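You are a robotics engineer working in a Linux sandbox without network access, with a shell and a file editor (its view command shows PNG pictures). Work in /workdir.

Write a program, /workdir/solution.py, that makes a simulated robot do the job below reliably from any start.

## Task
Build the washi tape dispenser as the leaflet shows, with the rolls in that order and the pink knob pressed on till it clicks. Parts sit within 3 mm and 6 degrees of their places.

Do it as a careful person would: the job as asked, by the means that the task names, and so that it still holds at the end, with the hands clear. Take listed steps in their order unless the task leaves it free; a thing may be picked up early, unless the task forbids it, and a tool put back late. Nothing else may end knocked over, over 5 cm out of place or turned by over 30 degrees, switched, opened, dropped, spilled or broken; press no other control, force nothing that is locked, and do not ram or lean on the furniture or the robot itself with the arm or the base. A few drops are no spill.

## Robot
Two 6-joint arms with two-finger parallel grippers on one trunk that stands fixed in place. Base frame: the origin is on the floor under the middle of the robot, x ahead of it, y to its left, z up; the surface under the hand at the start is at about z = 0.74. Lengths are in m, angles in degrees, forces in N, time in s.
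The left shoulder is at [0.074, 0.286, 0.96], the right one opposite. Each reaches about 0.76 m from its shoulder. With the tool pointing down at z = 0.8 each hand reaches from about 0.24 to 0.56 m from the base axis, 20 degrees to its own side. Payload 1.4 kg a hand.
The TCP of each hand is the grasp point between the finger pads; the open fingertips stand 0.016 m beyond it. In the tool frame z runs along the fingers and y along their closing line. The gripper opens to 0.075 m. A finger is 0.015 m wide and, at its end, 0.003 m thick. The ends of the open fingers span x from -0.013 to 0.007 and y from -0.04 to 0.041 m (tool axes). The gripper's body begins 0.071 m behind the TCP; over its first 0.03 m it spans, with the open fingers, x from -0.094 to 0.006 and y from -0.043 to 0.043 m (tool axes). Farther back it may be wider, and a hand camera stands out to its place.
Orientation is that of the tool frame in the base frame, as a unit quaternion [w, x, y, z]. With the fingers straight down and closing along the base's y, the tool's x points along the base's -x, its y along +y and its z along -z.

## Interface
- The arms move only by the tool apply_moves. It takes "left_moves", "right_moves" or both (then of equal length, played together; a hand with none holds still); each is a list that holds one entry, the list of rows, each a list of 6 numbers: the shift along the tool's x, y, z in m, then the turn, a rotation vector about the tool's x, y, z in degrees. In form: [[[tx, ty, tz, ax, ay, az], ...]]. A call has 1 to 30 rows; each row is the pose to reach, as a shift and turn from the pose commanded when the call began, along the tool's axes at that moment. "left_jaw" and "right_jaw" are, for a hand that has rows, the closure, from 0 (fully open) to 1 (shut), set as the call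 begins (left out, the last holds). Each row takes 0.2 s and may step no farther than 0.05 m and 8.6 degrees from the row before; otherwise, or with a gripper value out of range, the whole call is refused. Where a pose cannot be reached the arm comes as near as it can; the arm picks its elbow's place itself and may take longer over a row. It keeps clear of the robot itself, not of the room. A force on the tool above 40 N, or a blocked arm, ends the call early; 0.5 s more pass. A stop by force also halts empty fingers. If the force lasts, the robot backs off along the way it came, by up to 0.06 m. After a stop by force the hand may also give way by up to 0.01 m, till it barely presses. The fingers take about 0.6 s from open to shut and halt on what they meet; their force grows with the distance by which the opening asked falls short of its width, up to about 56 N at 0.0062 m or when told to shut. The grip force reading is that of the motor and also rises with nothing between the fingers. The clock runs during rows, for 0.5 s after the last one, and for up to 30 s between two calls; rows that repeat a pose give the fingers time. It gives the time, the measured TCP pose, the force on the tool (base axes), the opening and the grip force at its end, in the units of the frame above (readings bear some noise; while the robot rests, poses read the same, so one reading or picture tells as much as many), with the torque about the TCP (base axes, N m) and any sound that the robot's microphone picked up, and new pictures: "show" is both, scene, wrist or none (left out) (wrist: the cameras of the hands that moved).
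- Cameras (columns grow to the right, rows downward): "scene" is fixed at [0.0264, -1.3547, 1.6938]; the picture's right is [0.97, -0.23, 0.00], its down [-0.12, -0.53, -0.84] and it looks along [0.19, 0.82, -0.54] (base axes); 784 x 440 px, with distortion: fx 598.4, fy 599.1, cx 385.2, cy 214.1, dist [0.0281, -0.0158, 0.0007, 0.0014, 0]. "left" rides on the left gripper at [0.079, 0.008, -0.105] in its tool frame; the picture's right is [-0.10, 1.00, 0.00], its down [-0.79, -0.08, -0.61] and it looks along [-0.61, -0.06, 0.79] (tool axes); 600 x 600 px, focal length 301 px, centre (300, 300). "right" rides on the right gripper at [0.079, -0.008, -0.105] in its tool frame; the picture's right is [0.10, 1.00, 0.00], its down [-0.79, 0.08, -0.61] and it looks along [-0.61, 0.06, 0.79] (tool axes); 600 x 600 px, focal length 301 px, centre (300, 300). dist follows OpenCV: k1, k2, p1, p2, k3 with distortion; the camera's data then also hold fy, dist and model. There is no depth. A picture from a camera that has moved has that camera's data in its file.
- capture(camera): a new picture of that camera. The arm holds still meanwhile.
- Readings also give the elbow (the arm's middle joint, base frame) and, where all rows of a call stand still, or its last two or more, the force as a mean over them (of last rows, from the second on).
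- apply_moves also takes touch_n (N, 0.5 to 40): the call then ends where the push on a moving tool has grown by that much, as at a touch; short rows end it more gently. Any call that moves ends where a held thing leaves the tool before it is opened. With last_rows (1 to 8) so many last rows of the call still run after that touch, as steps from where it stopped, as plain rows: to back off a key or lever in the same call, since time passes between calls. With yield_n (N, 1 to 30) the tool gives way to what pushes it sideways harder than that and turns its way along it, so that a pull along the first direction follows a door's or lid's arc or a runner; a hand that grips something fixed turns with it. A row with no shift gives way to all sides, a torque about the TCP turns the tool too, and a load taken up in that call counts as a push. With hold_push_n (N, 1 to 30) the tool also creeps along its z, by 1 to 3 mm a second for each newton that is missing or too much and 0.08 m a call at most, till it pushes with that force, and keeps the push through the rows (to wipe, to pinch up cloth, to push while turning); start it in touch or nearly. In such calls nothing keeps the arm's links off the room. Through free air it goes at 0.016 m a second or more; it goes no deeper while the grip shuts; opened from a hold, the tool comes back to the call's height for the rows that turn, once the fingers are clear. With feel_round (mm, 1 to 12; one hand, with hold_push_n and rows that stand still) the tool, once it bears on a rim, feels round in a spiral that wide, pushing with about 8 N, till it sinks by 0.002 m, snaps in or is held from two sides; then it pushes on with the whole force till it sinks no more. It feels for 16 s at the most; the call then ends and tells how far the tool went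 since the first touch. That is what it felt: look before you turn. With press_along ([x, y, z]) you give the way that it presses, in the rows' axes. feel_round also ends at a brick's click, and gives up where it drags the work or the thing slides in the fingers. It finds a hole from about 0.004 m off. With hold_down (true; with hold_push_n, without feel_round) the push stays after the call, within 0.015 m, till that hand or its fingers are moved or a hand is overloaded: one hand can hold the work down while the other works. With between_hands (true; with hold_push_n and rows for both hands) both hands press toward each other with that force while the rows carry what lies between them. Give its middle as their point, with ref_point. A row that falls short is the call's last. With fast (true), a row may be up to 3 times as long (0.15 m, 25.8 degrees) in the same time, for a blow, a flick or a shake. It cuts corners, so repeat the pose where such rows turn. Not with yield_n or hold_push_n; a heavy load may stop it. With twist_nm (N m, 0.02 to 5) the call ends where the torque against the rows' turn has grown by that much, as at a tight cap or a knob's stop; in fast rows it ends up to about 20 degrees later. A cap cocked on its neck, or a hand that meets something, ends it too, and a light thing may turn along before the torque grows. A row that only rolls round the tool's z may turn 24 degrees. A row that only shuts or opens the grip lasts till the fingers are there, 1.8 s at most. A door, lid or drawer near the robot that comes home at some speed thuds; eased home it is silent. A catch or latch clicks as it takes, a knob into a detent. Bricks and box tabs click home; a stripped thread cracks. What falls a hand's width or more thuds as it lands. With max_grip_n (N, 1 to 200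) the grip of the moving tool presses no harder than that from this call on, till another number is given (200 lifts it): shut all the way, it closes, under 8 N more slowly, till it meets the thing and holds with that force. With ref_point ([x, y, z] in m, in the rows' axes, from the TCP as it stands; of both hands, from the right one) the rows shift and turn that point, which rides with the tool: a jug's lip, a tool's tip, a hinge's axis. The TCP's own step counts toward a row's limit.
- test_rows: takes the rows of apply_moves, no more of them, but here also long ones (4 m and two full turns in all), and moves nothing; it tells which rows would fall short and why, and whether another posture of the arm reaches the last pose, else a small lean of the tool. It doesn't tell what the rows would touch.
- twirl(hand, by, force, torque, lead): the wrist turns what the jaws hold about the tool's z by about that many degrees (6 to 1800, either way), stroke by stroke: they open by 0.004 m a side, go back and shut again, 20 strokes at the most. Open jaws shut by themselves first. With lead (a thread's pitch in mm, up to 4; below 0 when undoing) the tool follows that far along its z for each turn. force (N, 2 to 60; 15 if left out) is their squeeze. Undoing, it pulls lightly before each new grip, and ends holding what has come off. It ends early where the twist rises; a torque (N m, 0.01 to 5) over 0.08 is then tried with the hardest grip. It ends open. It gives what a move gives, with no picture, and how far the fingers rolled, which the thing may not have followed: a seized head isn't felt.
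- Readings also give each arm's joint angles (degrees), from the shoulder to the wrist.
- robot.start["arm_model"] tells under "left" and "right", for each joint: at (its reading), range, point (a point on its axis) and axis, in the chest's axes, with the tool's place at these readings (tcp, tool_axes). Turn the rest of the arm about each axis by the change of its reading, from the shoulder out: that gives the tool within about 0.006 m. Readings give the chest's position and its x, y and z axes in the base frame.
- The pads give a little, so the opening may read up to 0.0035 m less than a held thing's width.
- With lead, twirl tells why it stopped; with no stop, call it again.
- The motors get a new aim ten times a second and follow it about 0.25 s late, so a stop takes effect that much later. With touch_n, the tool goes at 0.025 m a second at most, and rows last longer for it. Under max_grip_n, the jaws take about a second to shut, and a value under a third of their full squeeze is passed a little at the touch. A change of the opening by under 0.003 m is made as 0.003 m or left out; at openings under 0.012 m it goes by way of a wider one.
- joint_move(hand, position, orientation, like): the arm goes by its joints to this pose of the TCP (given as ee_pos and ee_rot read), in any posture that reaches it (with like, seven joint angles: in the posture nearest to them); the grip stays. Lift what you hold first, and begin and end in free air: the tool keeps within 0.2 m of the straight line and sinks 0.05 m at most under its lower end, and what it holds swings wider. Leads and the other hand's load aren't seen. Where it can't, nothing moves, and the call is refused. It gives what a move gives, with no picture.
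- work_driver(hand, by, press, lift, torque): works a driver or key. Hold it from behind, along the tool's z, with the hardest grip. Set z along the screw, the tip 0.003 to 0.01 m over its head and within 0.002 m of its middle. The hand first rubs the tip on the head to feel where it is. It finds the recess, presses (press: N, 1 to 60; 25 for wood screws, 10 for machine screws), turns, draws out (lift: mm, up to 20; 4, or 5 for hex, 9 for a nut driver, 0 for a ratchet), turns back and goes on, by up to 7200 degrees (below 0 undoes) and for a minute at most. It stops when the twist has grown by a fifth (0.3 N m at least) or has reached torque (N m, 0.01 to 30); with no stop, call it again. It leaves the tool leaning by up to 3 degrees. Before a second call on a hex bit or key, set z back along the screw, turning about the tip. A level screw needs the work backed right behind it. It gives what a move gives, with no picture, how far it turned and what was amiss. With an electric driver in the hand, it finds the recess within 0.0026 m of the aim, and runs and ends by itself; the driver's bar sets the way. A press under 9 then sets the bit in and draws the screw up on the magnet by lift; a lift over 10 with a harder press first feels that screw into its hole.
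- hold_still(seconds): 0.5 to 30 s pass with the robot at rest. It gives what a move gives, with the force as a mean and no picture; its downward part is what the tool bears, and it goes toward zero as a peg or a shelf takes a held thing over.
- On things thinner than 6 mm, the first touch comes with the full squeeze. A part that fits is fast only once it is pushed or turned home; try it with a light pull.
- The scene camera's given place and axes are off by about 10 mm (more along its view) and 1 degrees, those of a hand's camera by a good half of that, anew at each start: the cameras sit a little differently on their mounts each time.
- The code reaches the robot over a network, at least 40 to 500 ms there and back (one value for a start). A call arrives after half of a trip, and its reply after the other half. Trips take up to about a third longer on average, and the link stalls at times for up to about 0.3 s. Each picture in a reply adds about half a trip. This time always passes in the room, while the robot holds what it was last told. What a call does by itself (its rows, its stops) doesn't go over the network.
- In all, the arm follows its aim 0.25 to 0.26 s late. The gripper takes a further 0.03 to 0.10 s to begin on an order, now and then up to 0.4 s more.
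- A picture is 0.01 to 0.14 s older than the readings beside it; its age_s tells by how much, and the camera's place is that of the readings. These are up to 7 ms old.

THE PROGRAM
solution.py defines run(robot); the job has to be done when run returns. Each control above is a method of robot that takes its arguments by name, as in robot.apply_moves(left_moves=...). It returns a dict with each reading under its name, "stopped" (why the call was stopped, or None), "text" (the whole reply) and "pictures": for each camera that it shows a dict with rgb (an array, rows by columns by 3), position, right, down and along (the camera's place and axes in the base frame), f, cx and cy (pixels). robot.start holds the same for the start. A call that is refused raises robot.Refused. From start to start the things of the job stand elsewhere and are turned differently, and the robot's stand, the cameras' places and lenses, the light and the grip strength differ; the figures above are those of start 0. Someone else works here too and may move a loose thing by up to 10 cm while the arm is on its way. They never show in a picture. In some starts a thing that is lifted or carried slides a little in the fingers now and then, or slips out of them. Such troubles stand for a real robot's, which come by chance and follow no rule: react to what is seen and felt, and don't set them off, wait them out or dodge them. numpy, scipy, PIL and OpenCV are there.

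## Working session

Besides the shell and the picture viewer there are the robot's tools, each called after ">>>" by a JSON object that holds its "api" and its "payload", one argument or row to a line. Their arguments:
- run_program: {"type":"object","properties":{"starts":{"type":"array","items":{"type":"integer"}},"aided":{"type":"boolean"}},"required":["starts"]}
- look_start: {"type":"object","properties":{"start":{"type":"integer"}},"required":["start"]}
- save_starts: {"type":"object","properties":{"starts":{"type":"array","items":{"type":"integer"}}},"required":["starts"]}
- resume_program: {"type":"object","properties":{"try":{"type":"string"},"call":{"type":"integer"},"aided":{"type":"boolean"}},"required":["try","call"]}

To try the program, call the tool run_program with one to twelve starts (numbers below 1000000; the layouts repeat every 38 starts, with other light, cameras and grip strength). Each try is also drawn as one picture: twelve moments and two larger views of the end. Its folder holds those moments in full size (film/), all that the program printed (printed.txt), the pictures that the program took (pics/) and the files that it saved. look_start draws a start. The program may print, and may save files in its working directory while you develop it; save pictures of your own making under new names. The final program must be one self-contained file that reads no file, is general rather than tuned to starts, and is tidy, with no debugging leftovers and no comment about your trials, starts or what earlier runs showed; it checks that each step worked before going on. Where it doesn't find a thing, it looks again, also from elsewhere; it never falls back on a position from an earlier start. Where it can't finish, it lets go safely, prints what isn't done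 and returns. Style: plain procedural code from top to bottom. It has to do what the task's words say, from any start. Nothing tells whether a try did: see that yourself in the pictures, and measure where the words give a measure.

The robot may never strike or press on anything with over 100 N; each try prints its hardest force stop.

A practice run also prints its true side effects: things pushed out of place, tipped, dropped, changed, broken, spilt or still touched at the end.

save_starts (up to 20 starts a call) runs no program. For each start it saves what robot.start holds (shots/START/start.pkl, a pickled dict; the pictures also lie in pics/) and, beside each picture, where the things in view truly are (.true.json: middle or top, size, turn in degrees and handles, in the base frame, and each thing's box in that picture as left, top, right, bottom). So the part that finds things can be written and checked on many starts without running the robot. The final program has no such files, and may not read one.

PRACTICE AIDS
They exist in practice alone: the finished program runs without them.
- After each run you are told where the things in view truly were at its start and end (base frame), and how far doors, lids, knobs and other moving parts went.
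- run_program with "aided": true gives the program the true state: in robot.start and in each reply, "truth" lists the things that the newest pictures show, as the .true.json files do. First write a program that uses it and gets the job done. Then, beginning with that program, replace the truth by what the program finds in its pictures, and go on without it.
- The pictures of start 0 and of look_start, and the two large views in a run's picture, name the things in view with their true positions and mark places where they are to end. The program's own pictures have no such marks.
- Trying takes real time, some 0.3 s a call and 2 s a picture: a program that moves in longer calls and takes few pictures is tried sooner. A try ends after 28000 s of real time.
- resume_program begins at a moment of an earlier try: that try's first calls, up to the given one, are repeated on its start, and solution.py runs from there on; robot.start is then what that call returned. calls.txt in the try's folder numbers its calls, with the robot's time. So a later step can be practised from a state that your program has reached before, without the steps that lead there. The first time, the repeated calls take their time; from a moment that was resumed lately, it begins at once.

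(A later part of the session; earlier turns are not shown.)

```bash
cd /workdir && ls . src exp runs | head -120 && cat build.py && cat src/a_math.py src/b_shapes.py
```

```text
.:
__pycache__
ba.py
build.py
cal.py
crop.py
dev.py
e.py
exp
fing.py
fing2.py
geo2.py
geo3.py
kin.py
layouts.pkl
lib.py
mont.py
off.py
old
parts.py
pics
runs
shots
show.py
solution.py
src
start0
v
vis.py

exp:
survey.py

runs:
003_start0
004_start5
005_start12
005_start2
006_start29
007_start23
007_start29
007_start4
008_start1
009_start0
010_start0
010_start14
010_start18
010_start29
010_start6
010_start7

src:
a_math.py
b_shapes.py
c_parts.py
d_world.py
e_vision.py
f_survey.py
z_debug.py
import sys,glob
parts=sorted(glob.glob('/workdir/src/[a-y]_*.py'))+['/workdir/src/z_debug.py']
s=''.join(open(p).read() for p in parts)
open('/workdir/lib.py','w').write(s)
if len(sys.argv)>1: s+='\n\n'+open(sys.argv[1]).read()
else: s+='\n\n_run = run\ndef run(robot):\n    _run(Counting(robot))\n'
open('/workdir/solution.py','w').write(s)
"""Builds the washi tape dispenser: cheeks, rolls, dowel, knob and tear bar, in the leaflet's order."""
import cv2
import numpy as np
from scipy.optimize import least_squares
from scipy.spatial import ConvexHull
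from scipy.spatial.transform import Rotation

MM = 1e-3
DEG = np.pi / 180
HANDS = ("left", "right")
SIDE = {"left": 1, "right": -1}
OTHER = {"left": "right", "right": "left"}


# ---------------------------------------------------------------- poses (4 x 4, also in stacks)

def shift(x=0.0, y=0.0, z=0.0):
    x, y, z = np.broadcast_arrays(x, y, z)
    T = np.tile(np.eye(4), x.shape + (1, 1))
    T[..., :3, 3] = np.stack([x, y, z], -1)
    return T


def turn(axis, angle):
    i, j = (axis + 1) % 3, (axis + 2) % 3
    T = np.tile(np.eye(4), np.shape(angle) + (1, 1))
    T[..., i, i] = T[..., j, j] = np.cos(angle)
    T[..., j, i] = np.sin(angle)
    T[..., i, j] = -np.sin(angle)
    return T


def rx(degrees):
    return turn(0, np.asarray(degrees) * DEG)


def ry(degrees):
    return turn(1, np.asarray(degrees) * DEG)


def rz(degrees):
    return turn(2, np.asarray(degrees) * DEG)


def inv(T):
    return np.linalg.inv(T)


def pose(x):
    """Pose from a shift and a rotation vector."""
    T = shift(*x[:3])
    T[:3, :3] = Rotation.from_rotvec(x[3:]).as_matrix()
    return T


def unpose(T):
    return np.concatenate([T[..., :3, 3], Rotation.from_matrix(T[..., :3, :3]).as_rotvec()], -1)


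def carry(T, points):
    return points @ np.swapaxes(T[..., :3, :3], -1, -2) + T[..., None, :3, 3]


def products(A, B):
    """Every pose of A times every pose of B."""
    return (A.reshape(-1, 1, 4, 4) @ B.reshape(1, -1, 4, 4)).reshape(-1, 4, 4)


def between(A, B, n):
    """n poses on the straight way from A to B, B being the last."""
    x = unpose(inv(A) @ B)
    return np.array([A @ pose(x * k / n) for k in range(1, n + 1)])


# ---------------------------------------------------------------- arms

UPPER_ARM, FOREARM, ELBOW_BEND = 0.264, 0.25224, 13.76 * DEG
SHOULDER_OUT, WRIST_LINK, TCP_FROM_WRIST = 0.02, 0.074, np.array([0.044, 0, 0.1663])
LOW = np.array([-140, -88, 22, -88, -88, -118]) * DEG
HIGH = np.array([140, 118, 175, 88, 88, 118]) * DEG
DOWN = ry(180)

arms = {}


def links(q):
    """Elbow, forearm's end, wrist and tool for joint angles q, seen from the arm's foot."""
    q = np.moveaxis(q, -1, 0)
    elbow = turn(2, q[0]) @ shift(SHOULDER_OUT) @ turn(1, q[1]) @ shift(z=UPPER_ARM)
    forearm = elbow @ turn(1, q[2] - ELBOW_BEND) @ shift(z=FOREARM)
    wrist = forearm @ turn(1, q[3] + ELBOW_BEND) @ shift(z=WRIST_LINK) @ DOWN
    return elbow, forearm, wrist, wrist @ turn(0, q[4]) @ turn(2, q[5]) @ DOWN @ shift(*TCP_FROM_WRIST)


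def angles(T):
    """Joint angles that put the tool at T, seen from the arm's foot."""
    w = T[..., :3, 3] - T[..., :3, :3] @ TCP_FROM_WRIST
    swing = np.arctan2(w[..., 1], w[..., 0])
    R = turn(2, -swing) @ T @ DOWN
    pitch = np.arctan2(R[..., 0, 2], R[..., 2, 2])
    out = np.hypot(w[..., 0], w[..., 1]) - SHOULDER_OUT + WRIST_LINK * np.sin(pitch)
    up = w[..., 2] + WRIST_LINK * np.cos(pitch)
    bend = np.arccos(np.clip((out**2 + up**2 - UPPER_ARM**2 - FOREARM**2) / (2 * UPPER_ARM * FOREARM), -1, 1))
    lift = np.arctan2(out, up) - np.arctan2(FOREARM * np.sin(bend), UPPER_ARM + FOREARM * np.cos(bend))
    return np.stack([swing, lift, bend + ELBOW_BEND, pitch + np.pi - lift - bend - ELBOW_BEND,
                     np.arcsin(np.clip(-R[..., 1, 2], -1, 1)), np.arctan2(R[..., 1, 0], R[..., 1, 1])], -1)


# ---------------------------------------------------------------- shapes (given in mm, kept in m)

def hull(corners):
    """Convex shape: its faces as A p <= b, and its edges."""
    corners = np.array(corners, float) * MM
    found = ConvexHull(corners)
    planes, lines = found.equations, []
    for i, (triangle, neighbours) in enumerate(zip(found.simplices, found.neighbors)):
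        for k, j in enumerate(neighbours):
            if j > i and planes[i, :3] @ planes[j, :3] < 0.999:
                lines.append(corners[np.delete(triangle, k)])
    planes = np.unique(planes.round(7), axis=0)
    middle = corners.mean(0)
    return dict(A=planes[:, :3], b=-planes[:, 3], lines=lines, round=None, corners=corners,
                middle=middle, radius=np.linalg.norm(corners - middle, axis=1).max())


def box(xs, ys, zs):
    return hull([(x, y, z) for x in xs for y in ys for z in zs])


def drum(radius, y0, y1):
    """Cylinder about the y axis."""
    around = np.arange(24) * 15 * DEG
    shape = hull([(radius * np.cos(t), y, radius * np.sin(t)) for t in around for y in (y0, y1)])
    return dict(shape, lines=[], round=np.array([radius, y0, y1]) * MM, corners=shape["corners"][np.arange(48) % 4 < 2])


def solid(shape, colour, *holes):
    return dict(shape, colour=np.log(np.array(colour, float)), holes=holes)


def outline(solids, gap, eye=None):
    """Points along all edges and their directions; seen from an eye, the flanks of cylinders too."""
    lines, points, tangents = [], [], []
    for body in solids:
        for shape in (body, *body["holes"]):
            lines += shape["lines"]
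            if shape["round"] is None:
                continue
            r, y0, y1 = shape["round"]
            t = np.linspace(0, 2 * np.pi, int(2 * np.pi * r / gap) + 4, endpoint=False)
            for y in (y0, y1):
                points.append(np.c_[r * np.cos(t), 0 * t + y, r * np.sin(t)])
                tangents.append(np.c_[-np.sin(t), 0 * t, np.cos(t)])
            if eye is not None and shape is body and np.hypot(eye[0], eye[2]) > r:
                for t in np.arctan2(eye[2], eye[0]) + np.array([1, -1]) * np.arccos(r / np.hypot(eye[0], eye[2])):
                    lines.append(np.array([[r * np.cos(t), y, r * np.sin(t)] for y in (y0, y1)]))
    for a, b in lines:
        length = np.linalg.norm(b - a)
        n = max(1, int(length / gap))
        points.append(a + np.outer(np.arange(n) + 0.5, b - a) / n)
        tangents.append(np.tile((b - a) / length, (n, 1)))
    return np.vstack(points), np.vstack(tangents)


def skin(solids, gap):
    """Points that stand for some solids in collision checks."""
    return np.vstack([outline(solids, gap)[0]] + [body["corners"] for body in solids])


def outside(shape, points):
    return (points @ shape["A"].T - shape["b"]).max(-1)


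def passage(shape, eye, rays, grow=0.0):
    """Where rays enter and leave a convex shape, and by which faces."""
    slope = rays @ shape["A"].T
    slope[abs(slope) < 1e-9] = 1e-9
    t = (shape["b"] + grow - shape["A"] @ eye) / slope
    enter, leave = np.where(slope < 0, t, -np.inf), np.where(slope > 0, t, np.inf)
    return enter.max(1), leave.min(1), enter.argmax(1), leave.argmin(1)


def cast(scene, eye, rays):
    """Depth, log colour and index of what rays meet in a scene, which is a list of (solids, pose)."""
    depth, owner = np.full(len(rays), np.inf), np.full(len(rays), -1)
    colour = np.tile(np.log(WOOD), (len(rays), 1))
    for index, (solids, T) in enumerate(scene):
        R = T[:3, :3]
        start, ways = R.T @ (eye - T[:3, 3]), rays @ R
        for body in solids:
            to = body["middle"] - start
            i = np.flatnonzero(to @ to - (ways @ to) ** 2 < body["radius"] ** 2)
            if not len(i):
                continue
            t, leave, face, _ = passage(body, start, ways[i])
            normal = body["A"][face]
            for hole in body["holes"]:
                t0, t1, _, face = passage(hole, start, ways[i], 1e-6)
                through = (t0 <= t) & (t < t1)
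                t, normal = np.where(through, t1, t), np.where(through[:, None], -hole["A"][face], normal)
            hit = (t > 0) & (t < leave) & (t < depth[i])
            light = np.interp(normal[hit] @ R[2], [-1, 0, 1], [0.35, 0.48, 1]) if body["colour"].max() > 4 else 1
            depth[i[hit]], owner[i[hit]] = t[hit], index
            colour[i[hit]] = body["colour"] + np.log(light)[..., None]
    return depth, colour, owner


# ---------------------------------------------------------------- the hand and the room

WALNUT, WOOD, SLATE, WHITE, BLACK = (115, 80, 62), (178, 142, 98), (73, 82, 96), (195, 184, 174), (30, 30, 30)
FULL_OPENING = 0.075

FINGER_CUTS = [[(-6.8, 0.1, 16), (4.7, 0.1, 16), (5.3, 2.7, 16), (-6.8, 2.7, 16)],
               [(-29.9, 0.7, -11), (5.0, 0.1, -11), (5.3, 7.5, -11), (-29.9, 5, -11)],
               [(-46.6, 2.1, -29), (5.2, 0.1, -45), (5.5, 21.5, -45), (-46.6, 12, -29)],
               [(-95, 2, -52), (-95, 2, -64), (5.2, 0.1, -64), (5.5, 26, -64), (-95, 22, -64)]]
FINGERS = {s: [solid(hull(np.array(a + b) * [1, s, 1]), BLACK) for a, b in zip(FINGER_CUTS, FINGER_CUTS[1:])]
           for s in (1, -1)}
PALM = [solid(box((-95, 9), (-46, 46), (-101, -63)), BLACK), solid(box((-74, -14), (-30, 30), (-196, -101)), BLACK),
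        solid(box((0, 70), (-14, 14), (-112, -92)), BLACK), solid(box((68, 94), (-20, 20), (-126, -100)), BLACK)]
WRIST = [solid(box((-90, 40), (-32, 32), (-32, 105)), BLACK)]
ARM_LINK = [solid(box((-70, 30), (-32, 32), (-270, 30)), WHITE)]
FINGER_SKIN = {s: np.vstack([skin(FINGERS[s][:2], 7 * MM), skin(FINGERS[s][2:], 20 * MM)]) for s in (1, -1)}
PALM_SKIN, WRIST_SKIN, LINK_SKIN = skin(PALM, 20 * MM), skin(WRIST, 35 * MM), skin(ARM_LINK, 50 * MM)

PLATFORM = [solid(box((-100, 150), (-430, 430), (-200, -85)), BLACK)]
TABLE = [solid(box((-450, 600), (-800, 800), (-100, -10)), WOOD)]
BOARD = [solid(box((-211, 119), (-400, 400), (-10, -4)), SLATE)]
LEAFLET = [solid(hull([(x, y, z) for y in (-500, 500) for x, z in ((140, -6), (320, 270), (400, 270), (400, -6))]), WHITE)]
BOARD_TOP = 0.746


def hand_scene(tool, width):
    return [(FINGERS[s], tool @ shift(y=s * width / 2)) for s in (1, -1)] + [(PALM, tool)]


def hand_skin(width):
    return np.vstack([FINGER_SKIN[s] + [0, s * width / 2, 0] for s in (1, -1)] + [PALM_SKIN])
```

```bash
cd /workdir && cat src/c_parts.py src/d_world.py
```

```text
# ---------------------------------------------------------------- the parts
# Each has its own frame, with the axes that it has in the finished dispenser: x ahead, y left, z up.

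ROLL_COLOURS = dict(red=(150, 41, 38), orange=(190, 95, 39), yellow=(186, 152, 44),
                    green=(60, 109, 53), blue=(60, 97, 152), purple=(92, 54, 117))
PINK = (180, 71, 113)
AXLE_X, AXLE_Z, POCKET_PITCH, CHEEK_Y, SLOT_X, FLOOR_Z = 14.1 * MM, 38.4 * MM, 21 * MM, 73 * MM, -33.05 * MM, 3.8 * MM
SPINS = ry(np.arange(0, 360, 15))


def grasp(frame, width, depth, cost):
    """Tool pose with the fingertips reaching depth past the frame's origin; the frame is the tool's turn."""
    return dict(tool=frame @ shift(0.5 * MM, 0, (depth - 16) * MM), width=width * MM, cost=cost)


def grasps_across(diameter, tip_y, tilts):
    """Grasps of a drum across its diameter from its -y end; the lowest fingertip corner stays short of tip_y."""
    found = []
    for tilt in tilts:
        corner = 3 * np.cos(tilt * DEG) + 6 * abs(np.sin(tilt * DEG))
        frame = shift(y=(tip_y - corner) * MM) @ rx(-90) @ ry(-tilt)
        found.append(grasp(frame, diameter, 3, abs(tilt - 10) / 60))
    return found


def kind(solids, colour, rests, yaws, symmetries=None, grasps=(), squeeze=30):
    points = skin(solids, 8 * MM)
    inner = np.random.default_rng(0).uniform(points.min(0), points.max(0), (3000, 3))
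    within = [np.all([outside(body, inner) < -1.2 * MM] + [outside(hole, inner) > 2 * MM for hole in body["holes"]], 0)
              for body in solids]
    return dict(solids=solids, colour=colour, rests=rests, yaws=yaws, symmetries=symmetries, grasps=grasps,
                squeeze=squeeze, skin=points, inner=inner[np.any(within, 0)][:70], hollow=colour in ROLL_COLOURS.values())


BASE = kind(
    [solid(box((-50, 50), (-92, 92), (0, 15.8)), WALNUT, box((-40.4, -25.7), (-65.4, 65.4), (3.8, 15.8)),
           *[box((-1.3, 29.5), (y - 5.35, y + 5.35), (3.8, 15.8)) for y in (-73, 73)])]
    + [solid(box(xs, (-64.8, 64.8), (15.8, 25)), WALNUT) for xs in ((-11.7, -5.7), (33.9, 39.9))]
    + [solid(box((-5.7, 33.9), (y - 2, y + 2), (15.8, 27.3)), WALNUT) for y in range(-63, 64, 21)],
    WALNUT, [shift()], [np.arange(-10, 11, 5)])

CHEEK = kind(
    [solid(box((-26, 26), (-5, 5), (-22.5, 19.5)), WOOD, drum(10.5, -5, 5)),
     solid(box((-15, 15), (-5, 5), (-33.5, -22.5)), WOOD)],
    WOOD, [shift(z=34.5 * MM), shift(z=5 * MM) @ rx(90)], [np.arange(0, 180, 10), np.arange(0, 360, 15)],
    rz([0, 180]),
    [grasp(shift(x=-8 * MM * np.sin(t * DEG), z=10 * MM) @ ry(-t) @ DOWN, 10, 8, abs(t - 15) / 60) for t in (-15, 0, 15, 25, 35, 45, 52)]
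    + [grasp(shift(y=-2 * s * MM, z=-10 * MM) @ rx(-90 * s) @ rz(90) @ ry(-t), 52, 3, 1) for s in (1, -1) for t in (-20, 0, 20, 40)],
    45)

ROLLS = {name: kind(
    [solid(drum(22.5, -7.5, 7.5), colour, drum(16.1, -7.5, 7.5)), solid(drum(16.1, -7.5, 7.5), WHITE, drum(14.4, -7.5, 7.5))],
    colour, [shift(z=7.5 * MM) @ rx(-90), shift(z=22.5 * MM)], [[0], np.arange(0, 180, 15)],
    products(SPINS, rz([0, 180])),
    grasps_across(45, 4.5, (-30, -15, 0, 15, 30, 40, 48, 54)) + [grasp(shift(z=22.5 * MM) @ DOWN, 15, 11, 0)],
    20) for name, colour in ROLL_COLOURS.items()}

DOWEL = kind(
    [solid(drum(14.2, 75, 92.5), WOOD), solid(drum(9.8, -77, 75), WOOD), solid(drum(4, -92.5, -77), WOOD)],
    WOOD, [shift(z=21 * MM), shift(z=12 * MM) @ rx(1.5)], [np.arange(0, 360, 4)] * 2, SPINS,
    [grasp(shift(y=85 * MM) @ rx(-t) @ rz(-90) @ DOWN, 28.4, 8, abs(t - 35) / 40) for t in (15, 25, 35, 45)],
    56)

KNOB = kind(
    [solid(drum(14.25, -8.75, 8.75), PINK)],
    PINK, [shift(z=8.75 * MM) @ rx(-90), shift(z=14.25 * MM)], [[0], np.arange(0, 180, 15)], SPINS,
    grasps_across(28.5, 5, (-35, -15, 0, 15, 30, 40, 45, 50, 54)),
    56)

BAR = kind(
    [solid(box((-7, 7), (-65, 65), (-14, 14)), WHITE), solid(hull([(x, y, z) for y in (-65, 65) for x, z in ((-2.9, 14), (2.9, 14), (0, 19.5))]), WHITE)],
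    WHITE, [shift(z=14 * MM), shift(z=7 * MM) @ ry(90)], [np.arange(0, 180, 5), np.arange(0, 360, 5)], rz([0, 180]),
    [grasp(shift(y=y * MM, z=7 * MM) @ rx(-t) @ rz(-90) @ DOWN, 14, 5, abs(y) / 50 + abs(t) / 60)
     for y in (-55, -30, 0, 30, 55) for t in (-30, -15, 0, 15, 30, 45, 60)]
    + [grasp(shift(-1 * MM, y * MM, 2.7 * MM) @ ry(90) @ rz(90 * s) @ ry(-t), 33.5, 5, 1)
       for y in (-35, 35) for s in (1, -1) for t in (-20, 0, 20, 40)],
    45)

CHEEK_HOLDER = [solid(box((-30, 30), (-15, 15), (-34.5, -22.5)), (60, 68, 80))]
DOWEL_RESTS = [solid(box((-16, 16), (y - 6, y + 6), (-21, -6)), (50, 56, 66)) for y in (-50, 50)]


# ---------------------------------------------------------------- what is known of the room

things = {}    # name: kind, pose, and while it is held the hand and its pose in that hand
fixtures = []  # (solids, pose) of all that stays where it is


def tool_at(hand, q):
    """Where the tool truly is at the joint angles q."""
    arm = arms[hand]
    return arm["true_foot"] @ links(q + arm["offsets"])[3]


def angles_for(hand, T):
    arm = arms[hand]
    return angles(inv(arm["true_foot"]) @ T) - arm["offsets"]


def tool(hand):
    return tool_at(hand, arms[hand]["q"])


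def leeway(hand, q):
    """Degrees to the nearest joint limit; below zero where the pose is out of reach."""
    stretched = q[..., 2] + arms[hand]["offsets"][2] - LOW[2]
    return np.minimum(np.minimum(q - LOW, HIGH - q).min(-1), stretched) / DEG


def where(name):
    thing = things[name]
    return tool(thing["hand"]) @ thing["grip"] if thing["hand"] else thing["pose"]


def arm_scene(hand, q, width):
    arm = arms[hand]
    elbow, forearm, wrist, T = [arm["true_foot"] @ link for link in links(q + arm["offsets"])]
    return hand_scene(T, width) + [(WRIST, wrist), (ARM_LINK, forearm), (ARM_LINK, elbow)]


def room(*without):
    """The scene without the arms and without the named things."""
    return fixtures + [(thing["kind"]["solids"], where(name)) for name, thing in things.items()
                       if name not in without and thing["pose"] is not None]


def obstacles(hand, *without):
    """All that this arm has to keep clear of."""
    other = arms[OTHER[hand]]
    held = [name for name, thing in things.items() if thing["hand"] == hand]
    return room(*without, *held) + arm_scene(OTHER[hand], other["q"], other["width"])


def clearance(points, scene, enough=0.04):
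    """How near each set of points (..., n, 3) comes to the scene."""
    flat = points.reshape(-1, 3)
    gap = np.full(len(flat), enough)
    low, high = flat.min(0), flat.max(0)
    for solids, T in scene:
        for body in solids:
            corners = carry(T, body["corners"])
            a, b = corners.min(0) - enough, corners.max(0) + enough
            if (a < high).all() and (b > low).all():
                i = np.flatnonzero(((flat > a) & (flat < b)).all(1))
                gap[i] = np.minimum(gap[i], outside(body, (flat[i] - T[:3, 3]) @ T[:3, :3]))
    return gap.reshape(points.shape[:-1])


def hand_clearance(tools, width, scene):
    """The hand's least gap to the scene, less an allowance that grows with the distance from the fingertips."""
    points = hand_skin(width)
    allowance = 0.06 * np.hypot(points[:, 0], points[:, 2] - 0.016)
    return (clearance(carry(tools, points), scene) - allowance).min(-1)


def arm_clearance(hand, q, width, scene, load=None):
    """The same for the whole arm at the joint angles q, with the points of what it holds."""
    arm = arms[hand]
    _, forearm, wrist, tools = [arm["true_foot"] @ link for link in links(q + arm["offsets"])]
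    points = np.concatenate([carry(wrist, WRIST_SKIN), carry(forearm, LINK_SKIN)], -2)
    gap = np.minimum(hand_clearance(tools, width, scene), clearance(points, scene).min(-1) - 0.01)
    return gap if load is None else np.minimum(gap, clearance(carry(tools, load), scene).min(-1))


def load_of(hand):
    held = [carry(thing["grip"], thing["kind"]["skin"]) for thing in things.values() if thing["hand"] == hand]
    return held[0] if held else None


# ---------------------------------------------------------------- moving

FRICTION = np.array([0.29, 0.40, 0.25, 0.28, 0.22, 0.22]) * DEG  # by so much a joint trails its aim
BACKLASH = np.array([0.12, 0, 0, 0, 0, 0]) * DEG


class Failed(Exception):
    """A step did not work."""


def read_pose(reply, hand):
    w, x, y, z = reply[hand + "_ee_rot"]
    T = shift(*reply[hand + "_ee_pos"])
    T[:3, :3] = Rotation.from_quat([x, y, z, w]).as_matrix()
    return T


def note(reply):
    """Takes in the readings of a reply."""
    for hand, arm in arms.items():
        arm["motors"] = angles(inv(arm["foot"]) @ read_pose(reply, hand))
        arm["q"] = np.clip(arm["q"], arm["motors"] - BACKLASH, arm["motors"] + BACKLASH)
        arm["width"] = reply[hand + "_gripper_width"]
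        arm["force"] = np.array(reply[hand + "_contact_force"])


def take_aim(robot, hand):
    """Commands the arm to be where it is, so that the commanded pose is known."""
    arm = arms[hand]
    T = arm["foot"] @ links(arm["motors"])[3]
    x, y, z, w = Rotation.from_matrix(T[:3, :3]).as_quat().tolist()
    arm["aim"] = arm["motors"]
    try:
        note(robot.joint_move(hand=hand, position=T[:3, 3].tolist(), orientation=[w, x, y, z]))
    except robot.Refused:
        pass


def send(robot, hand, aims, pace=1.0, rest=1, **options):
    """Sends the arm's aim through these joint angles. Returns the last reply."""
    arm = arms[hand]
    way = [arm["aim"]]
    for aim in aims:
        for n in range(1, 200):
            steps = np.linspace(way[-1], aim, n + 1)
            poses = links(steps)[3]
            moves = unpose(inv(poses[:-1]) @ poses[1:]) / ([0.046] * 3 + [8 * DEG] * 3)
            if np.linalg.norm(moves.reshape(-1, 3), axis=1).max() <= pace:
                break
        way += list(steps[1:])
    way = np.array(way[1:] + way[-1:] * rest)
    for first in range(0, len(way), 30):
        part = way[first:first + 30]
        rows = unpose(inv(links(arm["aim"])[3]) @ links(part)[3]) / ([1] * 3 + [DEG] * 3)
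        reply = robot.apply_moves(**{hand + "_moves": [rows.tolist()]}, **options)
        arm["aim"] = part[-1]
        note(reply)
        log_reply(hand, reply)
        if reply["stopped"]:
            arm["aim"] = arm["motors"]
            break
    return reply


def follow(robot, hand, path, **options):
    """Moves the joints along a path, aiming ahead by what their friction holds back."""
    arm = arms[hand]
    q, lead, aims = arm["q"], arm["aim"] - arm["q"], []
    for target in path:
        way = np.sign(target - q) * (abs(target - q) > 0.03 * DEG)
        lead = np.clip(np.where(way * lead < FRICTION * abs(way), way * FRICTION, lead), -2 * FRICTION, 2 * FRICTION)
        aims.append(target + lead)
        q = target
    return send(robot, hand, aims, **options)


def slide(robot, hand, T, **options):
    """Moves the tool in a straight line."""
    start = tool(hand)
    x = unpose(inv(start) @ T)
    path = angles_for(hand, between(start, T, int(np.linalg.norm(x[:3]) / 0.02 + np.linalg.norm(x[3:]) / 0.1) + 1))
    if leeway(hand, path).min() < min(-3, leeway(hand, arms[hand]["q"]) - 1):
        raise Failed("out of reach")
    return follow(robot, hand, path, **options)


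def settle(robot, hand, T, within=0.7 * MM, tries=4):
    """Nudges the tool till the readings show it at T."""
    for _ in range(tries):
        if np.linalg.norm((tool(hand) - T)[:3, 3]) < within:
            return
        slide(robot, hand, T)


def set_jaw(robot, hand, width, force=None):
    """Opens the fingers to a width; with a force, shuts them on what is between them."""
    options = {hand + "_jaw": float(np.clip(1 - width / FULL_OPENING, 0, 1)), "max_grip_n": force or 200}
    return send(robot, hand, [arms[hand]["aim"]], rest=5 if force else 1, **options)


def route(hand, goal):
    """Joint angles to pass through on a clear way to the joint angles goal."""
    arm = arms[hand]
    start, scene, load = arm["q"], obstacles(hand), load_of(hand)
    ends = np.array([start, goal])
    end_gaps = arm_clearance(hand, ends, arm["width"], scene, load)
    tools = tool_at(hand, ends)
    raised = [angles_for(hand, shift(z=up) @ tools) for up in (0.03, 0.07, 0.12)]
    backed = [angles_for(hand, tools @ shift(z=-back)) for back in (0.04, 0.09)]
    ways = [[]] + [[(q[0] + q[1]) / 2] for q in raised] + [list(q) for q in raised + backed]
    ways += [[a[0], b[1]] for a in raised + backed for b in raised + backed if a is not b]
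    ways += [[q[0], arm["park"], q[1]] for q in raised + backed]
    best_gap, best = -1, None
    for way in ways:
        stops = np.array([start, *way, goal])
        if way and leeway(hand, stops[1:-1]).min() < 0:
            continue
        q = np.vstack([np.linspace(a, b, int(abs(b - a).max() / (2.5 * DEG)) + 3) for a, b in zip(stops, stops[1:])])
        away = np.linalg.norm(tool_at(hand, q)[:, None, :3, 3] - tools[:, :3, 3], axis=2)
        wanted = np.minimum(0.018, (end_gaps - MM + 0.15 * away).min(1))
        gap = (arm_clearance(hand, q, arm["width"], scene, load) - wanted).min()
        if gap > best_gap:
            best_gap, best = gap, stops[1:]
        if gap >= 0:
            break
    if best_gap < -0.008:
        raise Failed("no clear way")
    return best


def travel(robot, hand, T):
    """Takes the tool to T, clear of all that is known."""
    goal = angles_for(hand, T)
    if leeway(hand, goal) < -1:
        raise Failed("out of reach")
    reply = follow(robot, hand, route(hand, goal))
    if reply["stopped"]:
        raise Failed("stopped on the way: " + reply["stopped"])
    if np.linalg.norm((tool(hand) - T)[:3, 3]) > 0.01:
        take_aim(robot, hand)
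        raise Failed("the arm fell short")


def park(robot, hand):
    if abs(arms[hand]["q"] - arms[hand]["park"]).max() > 3 * DEG:
        travel(robot, hand, tool_at(hand, arms[hand]["park"]))
```

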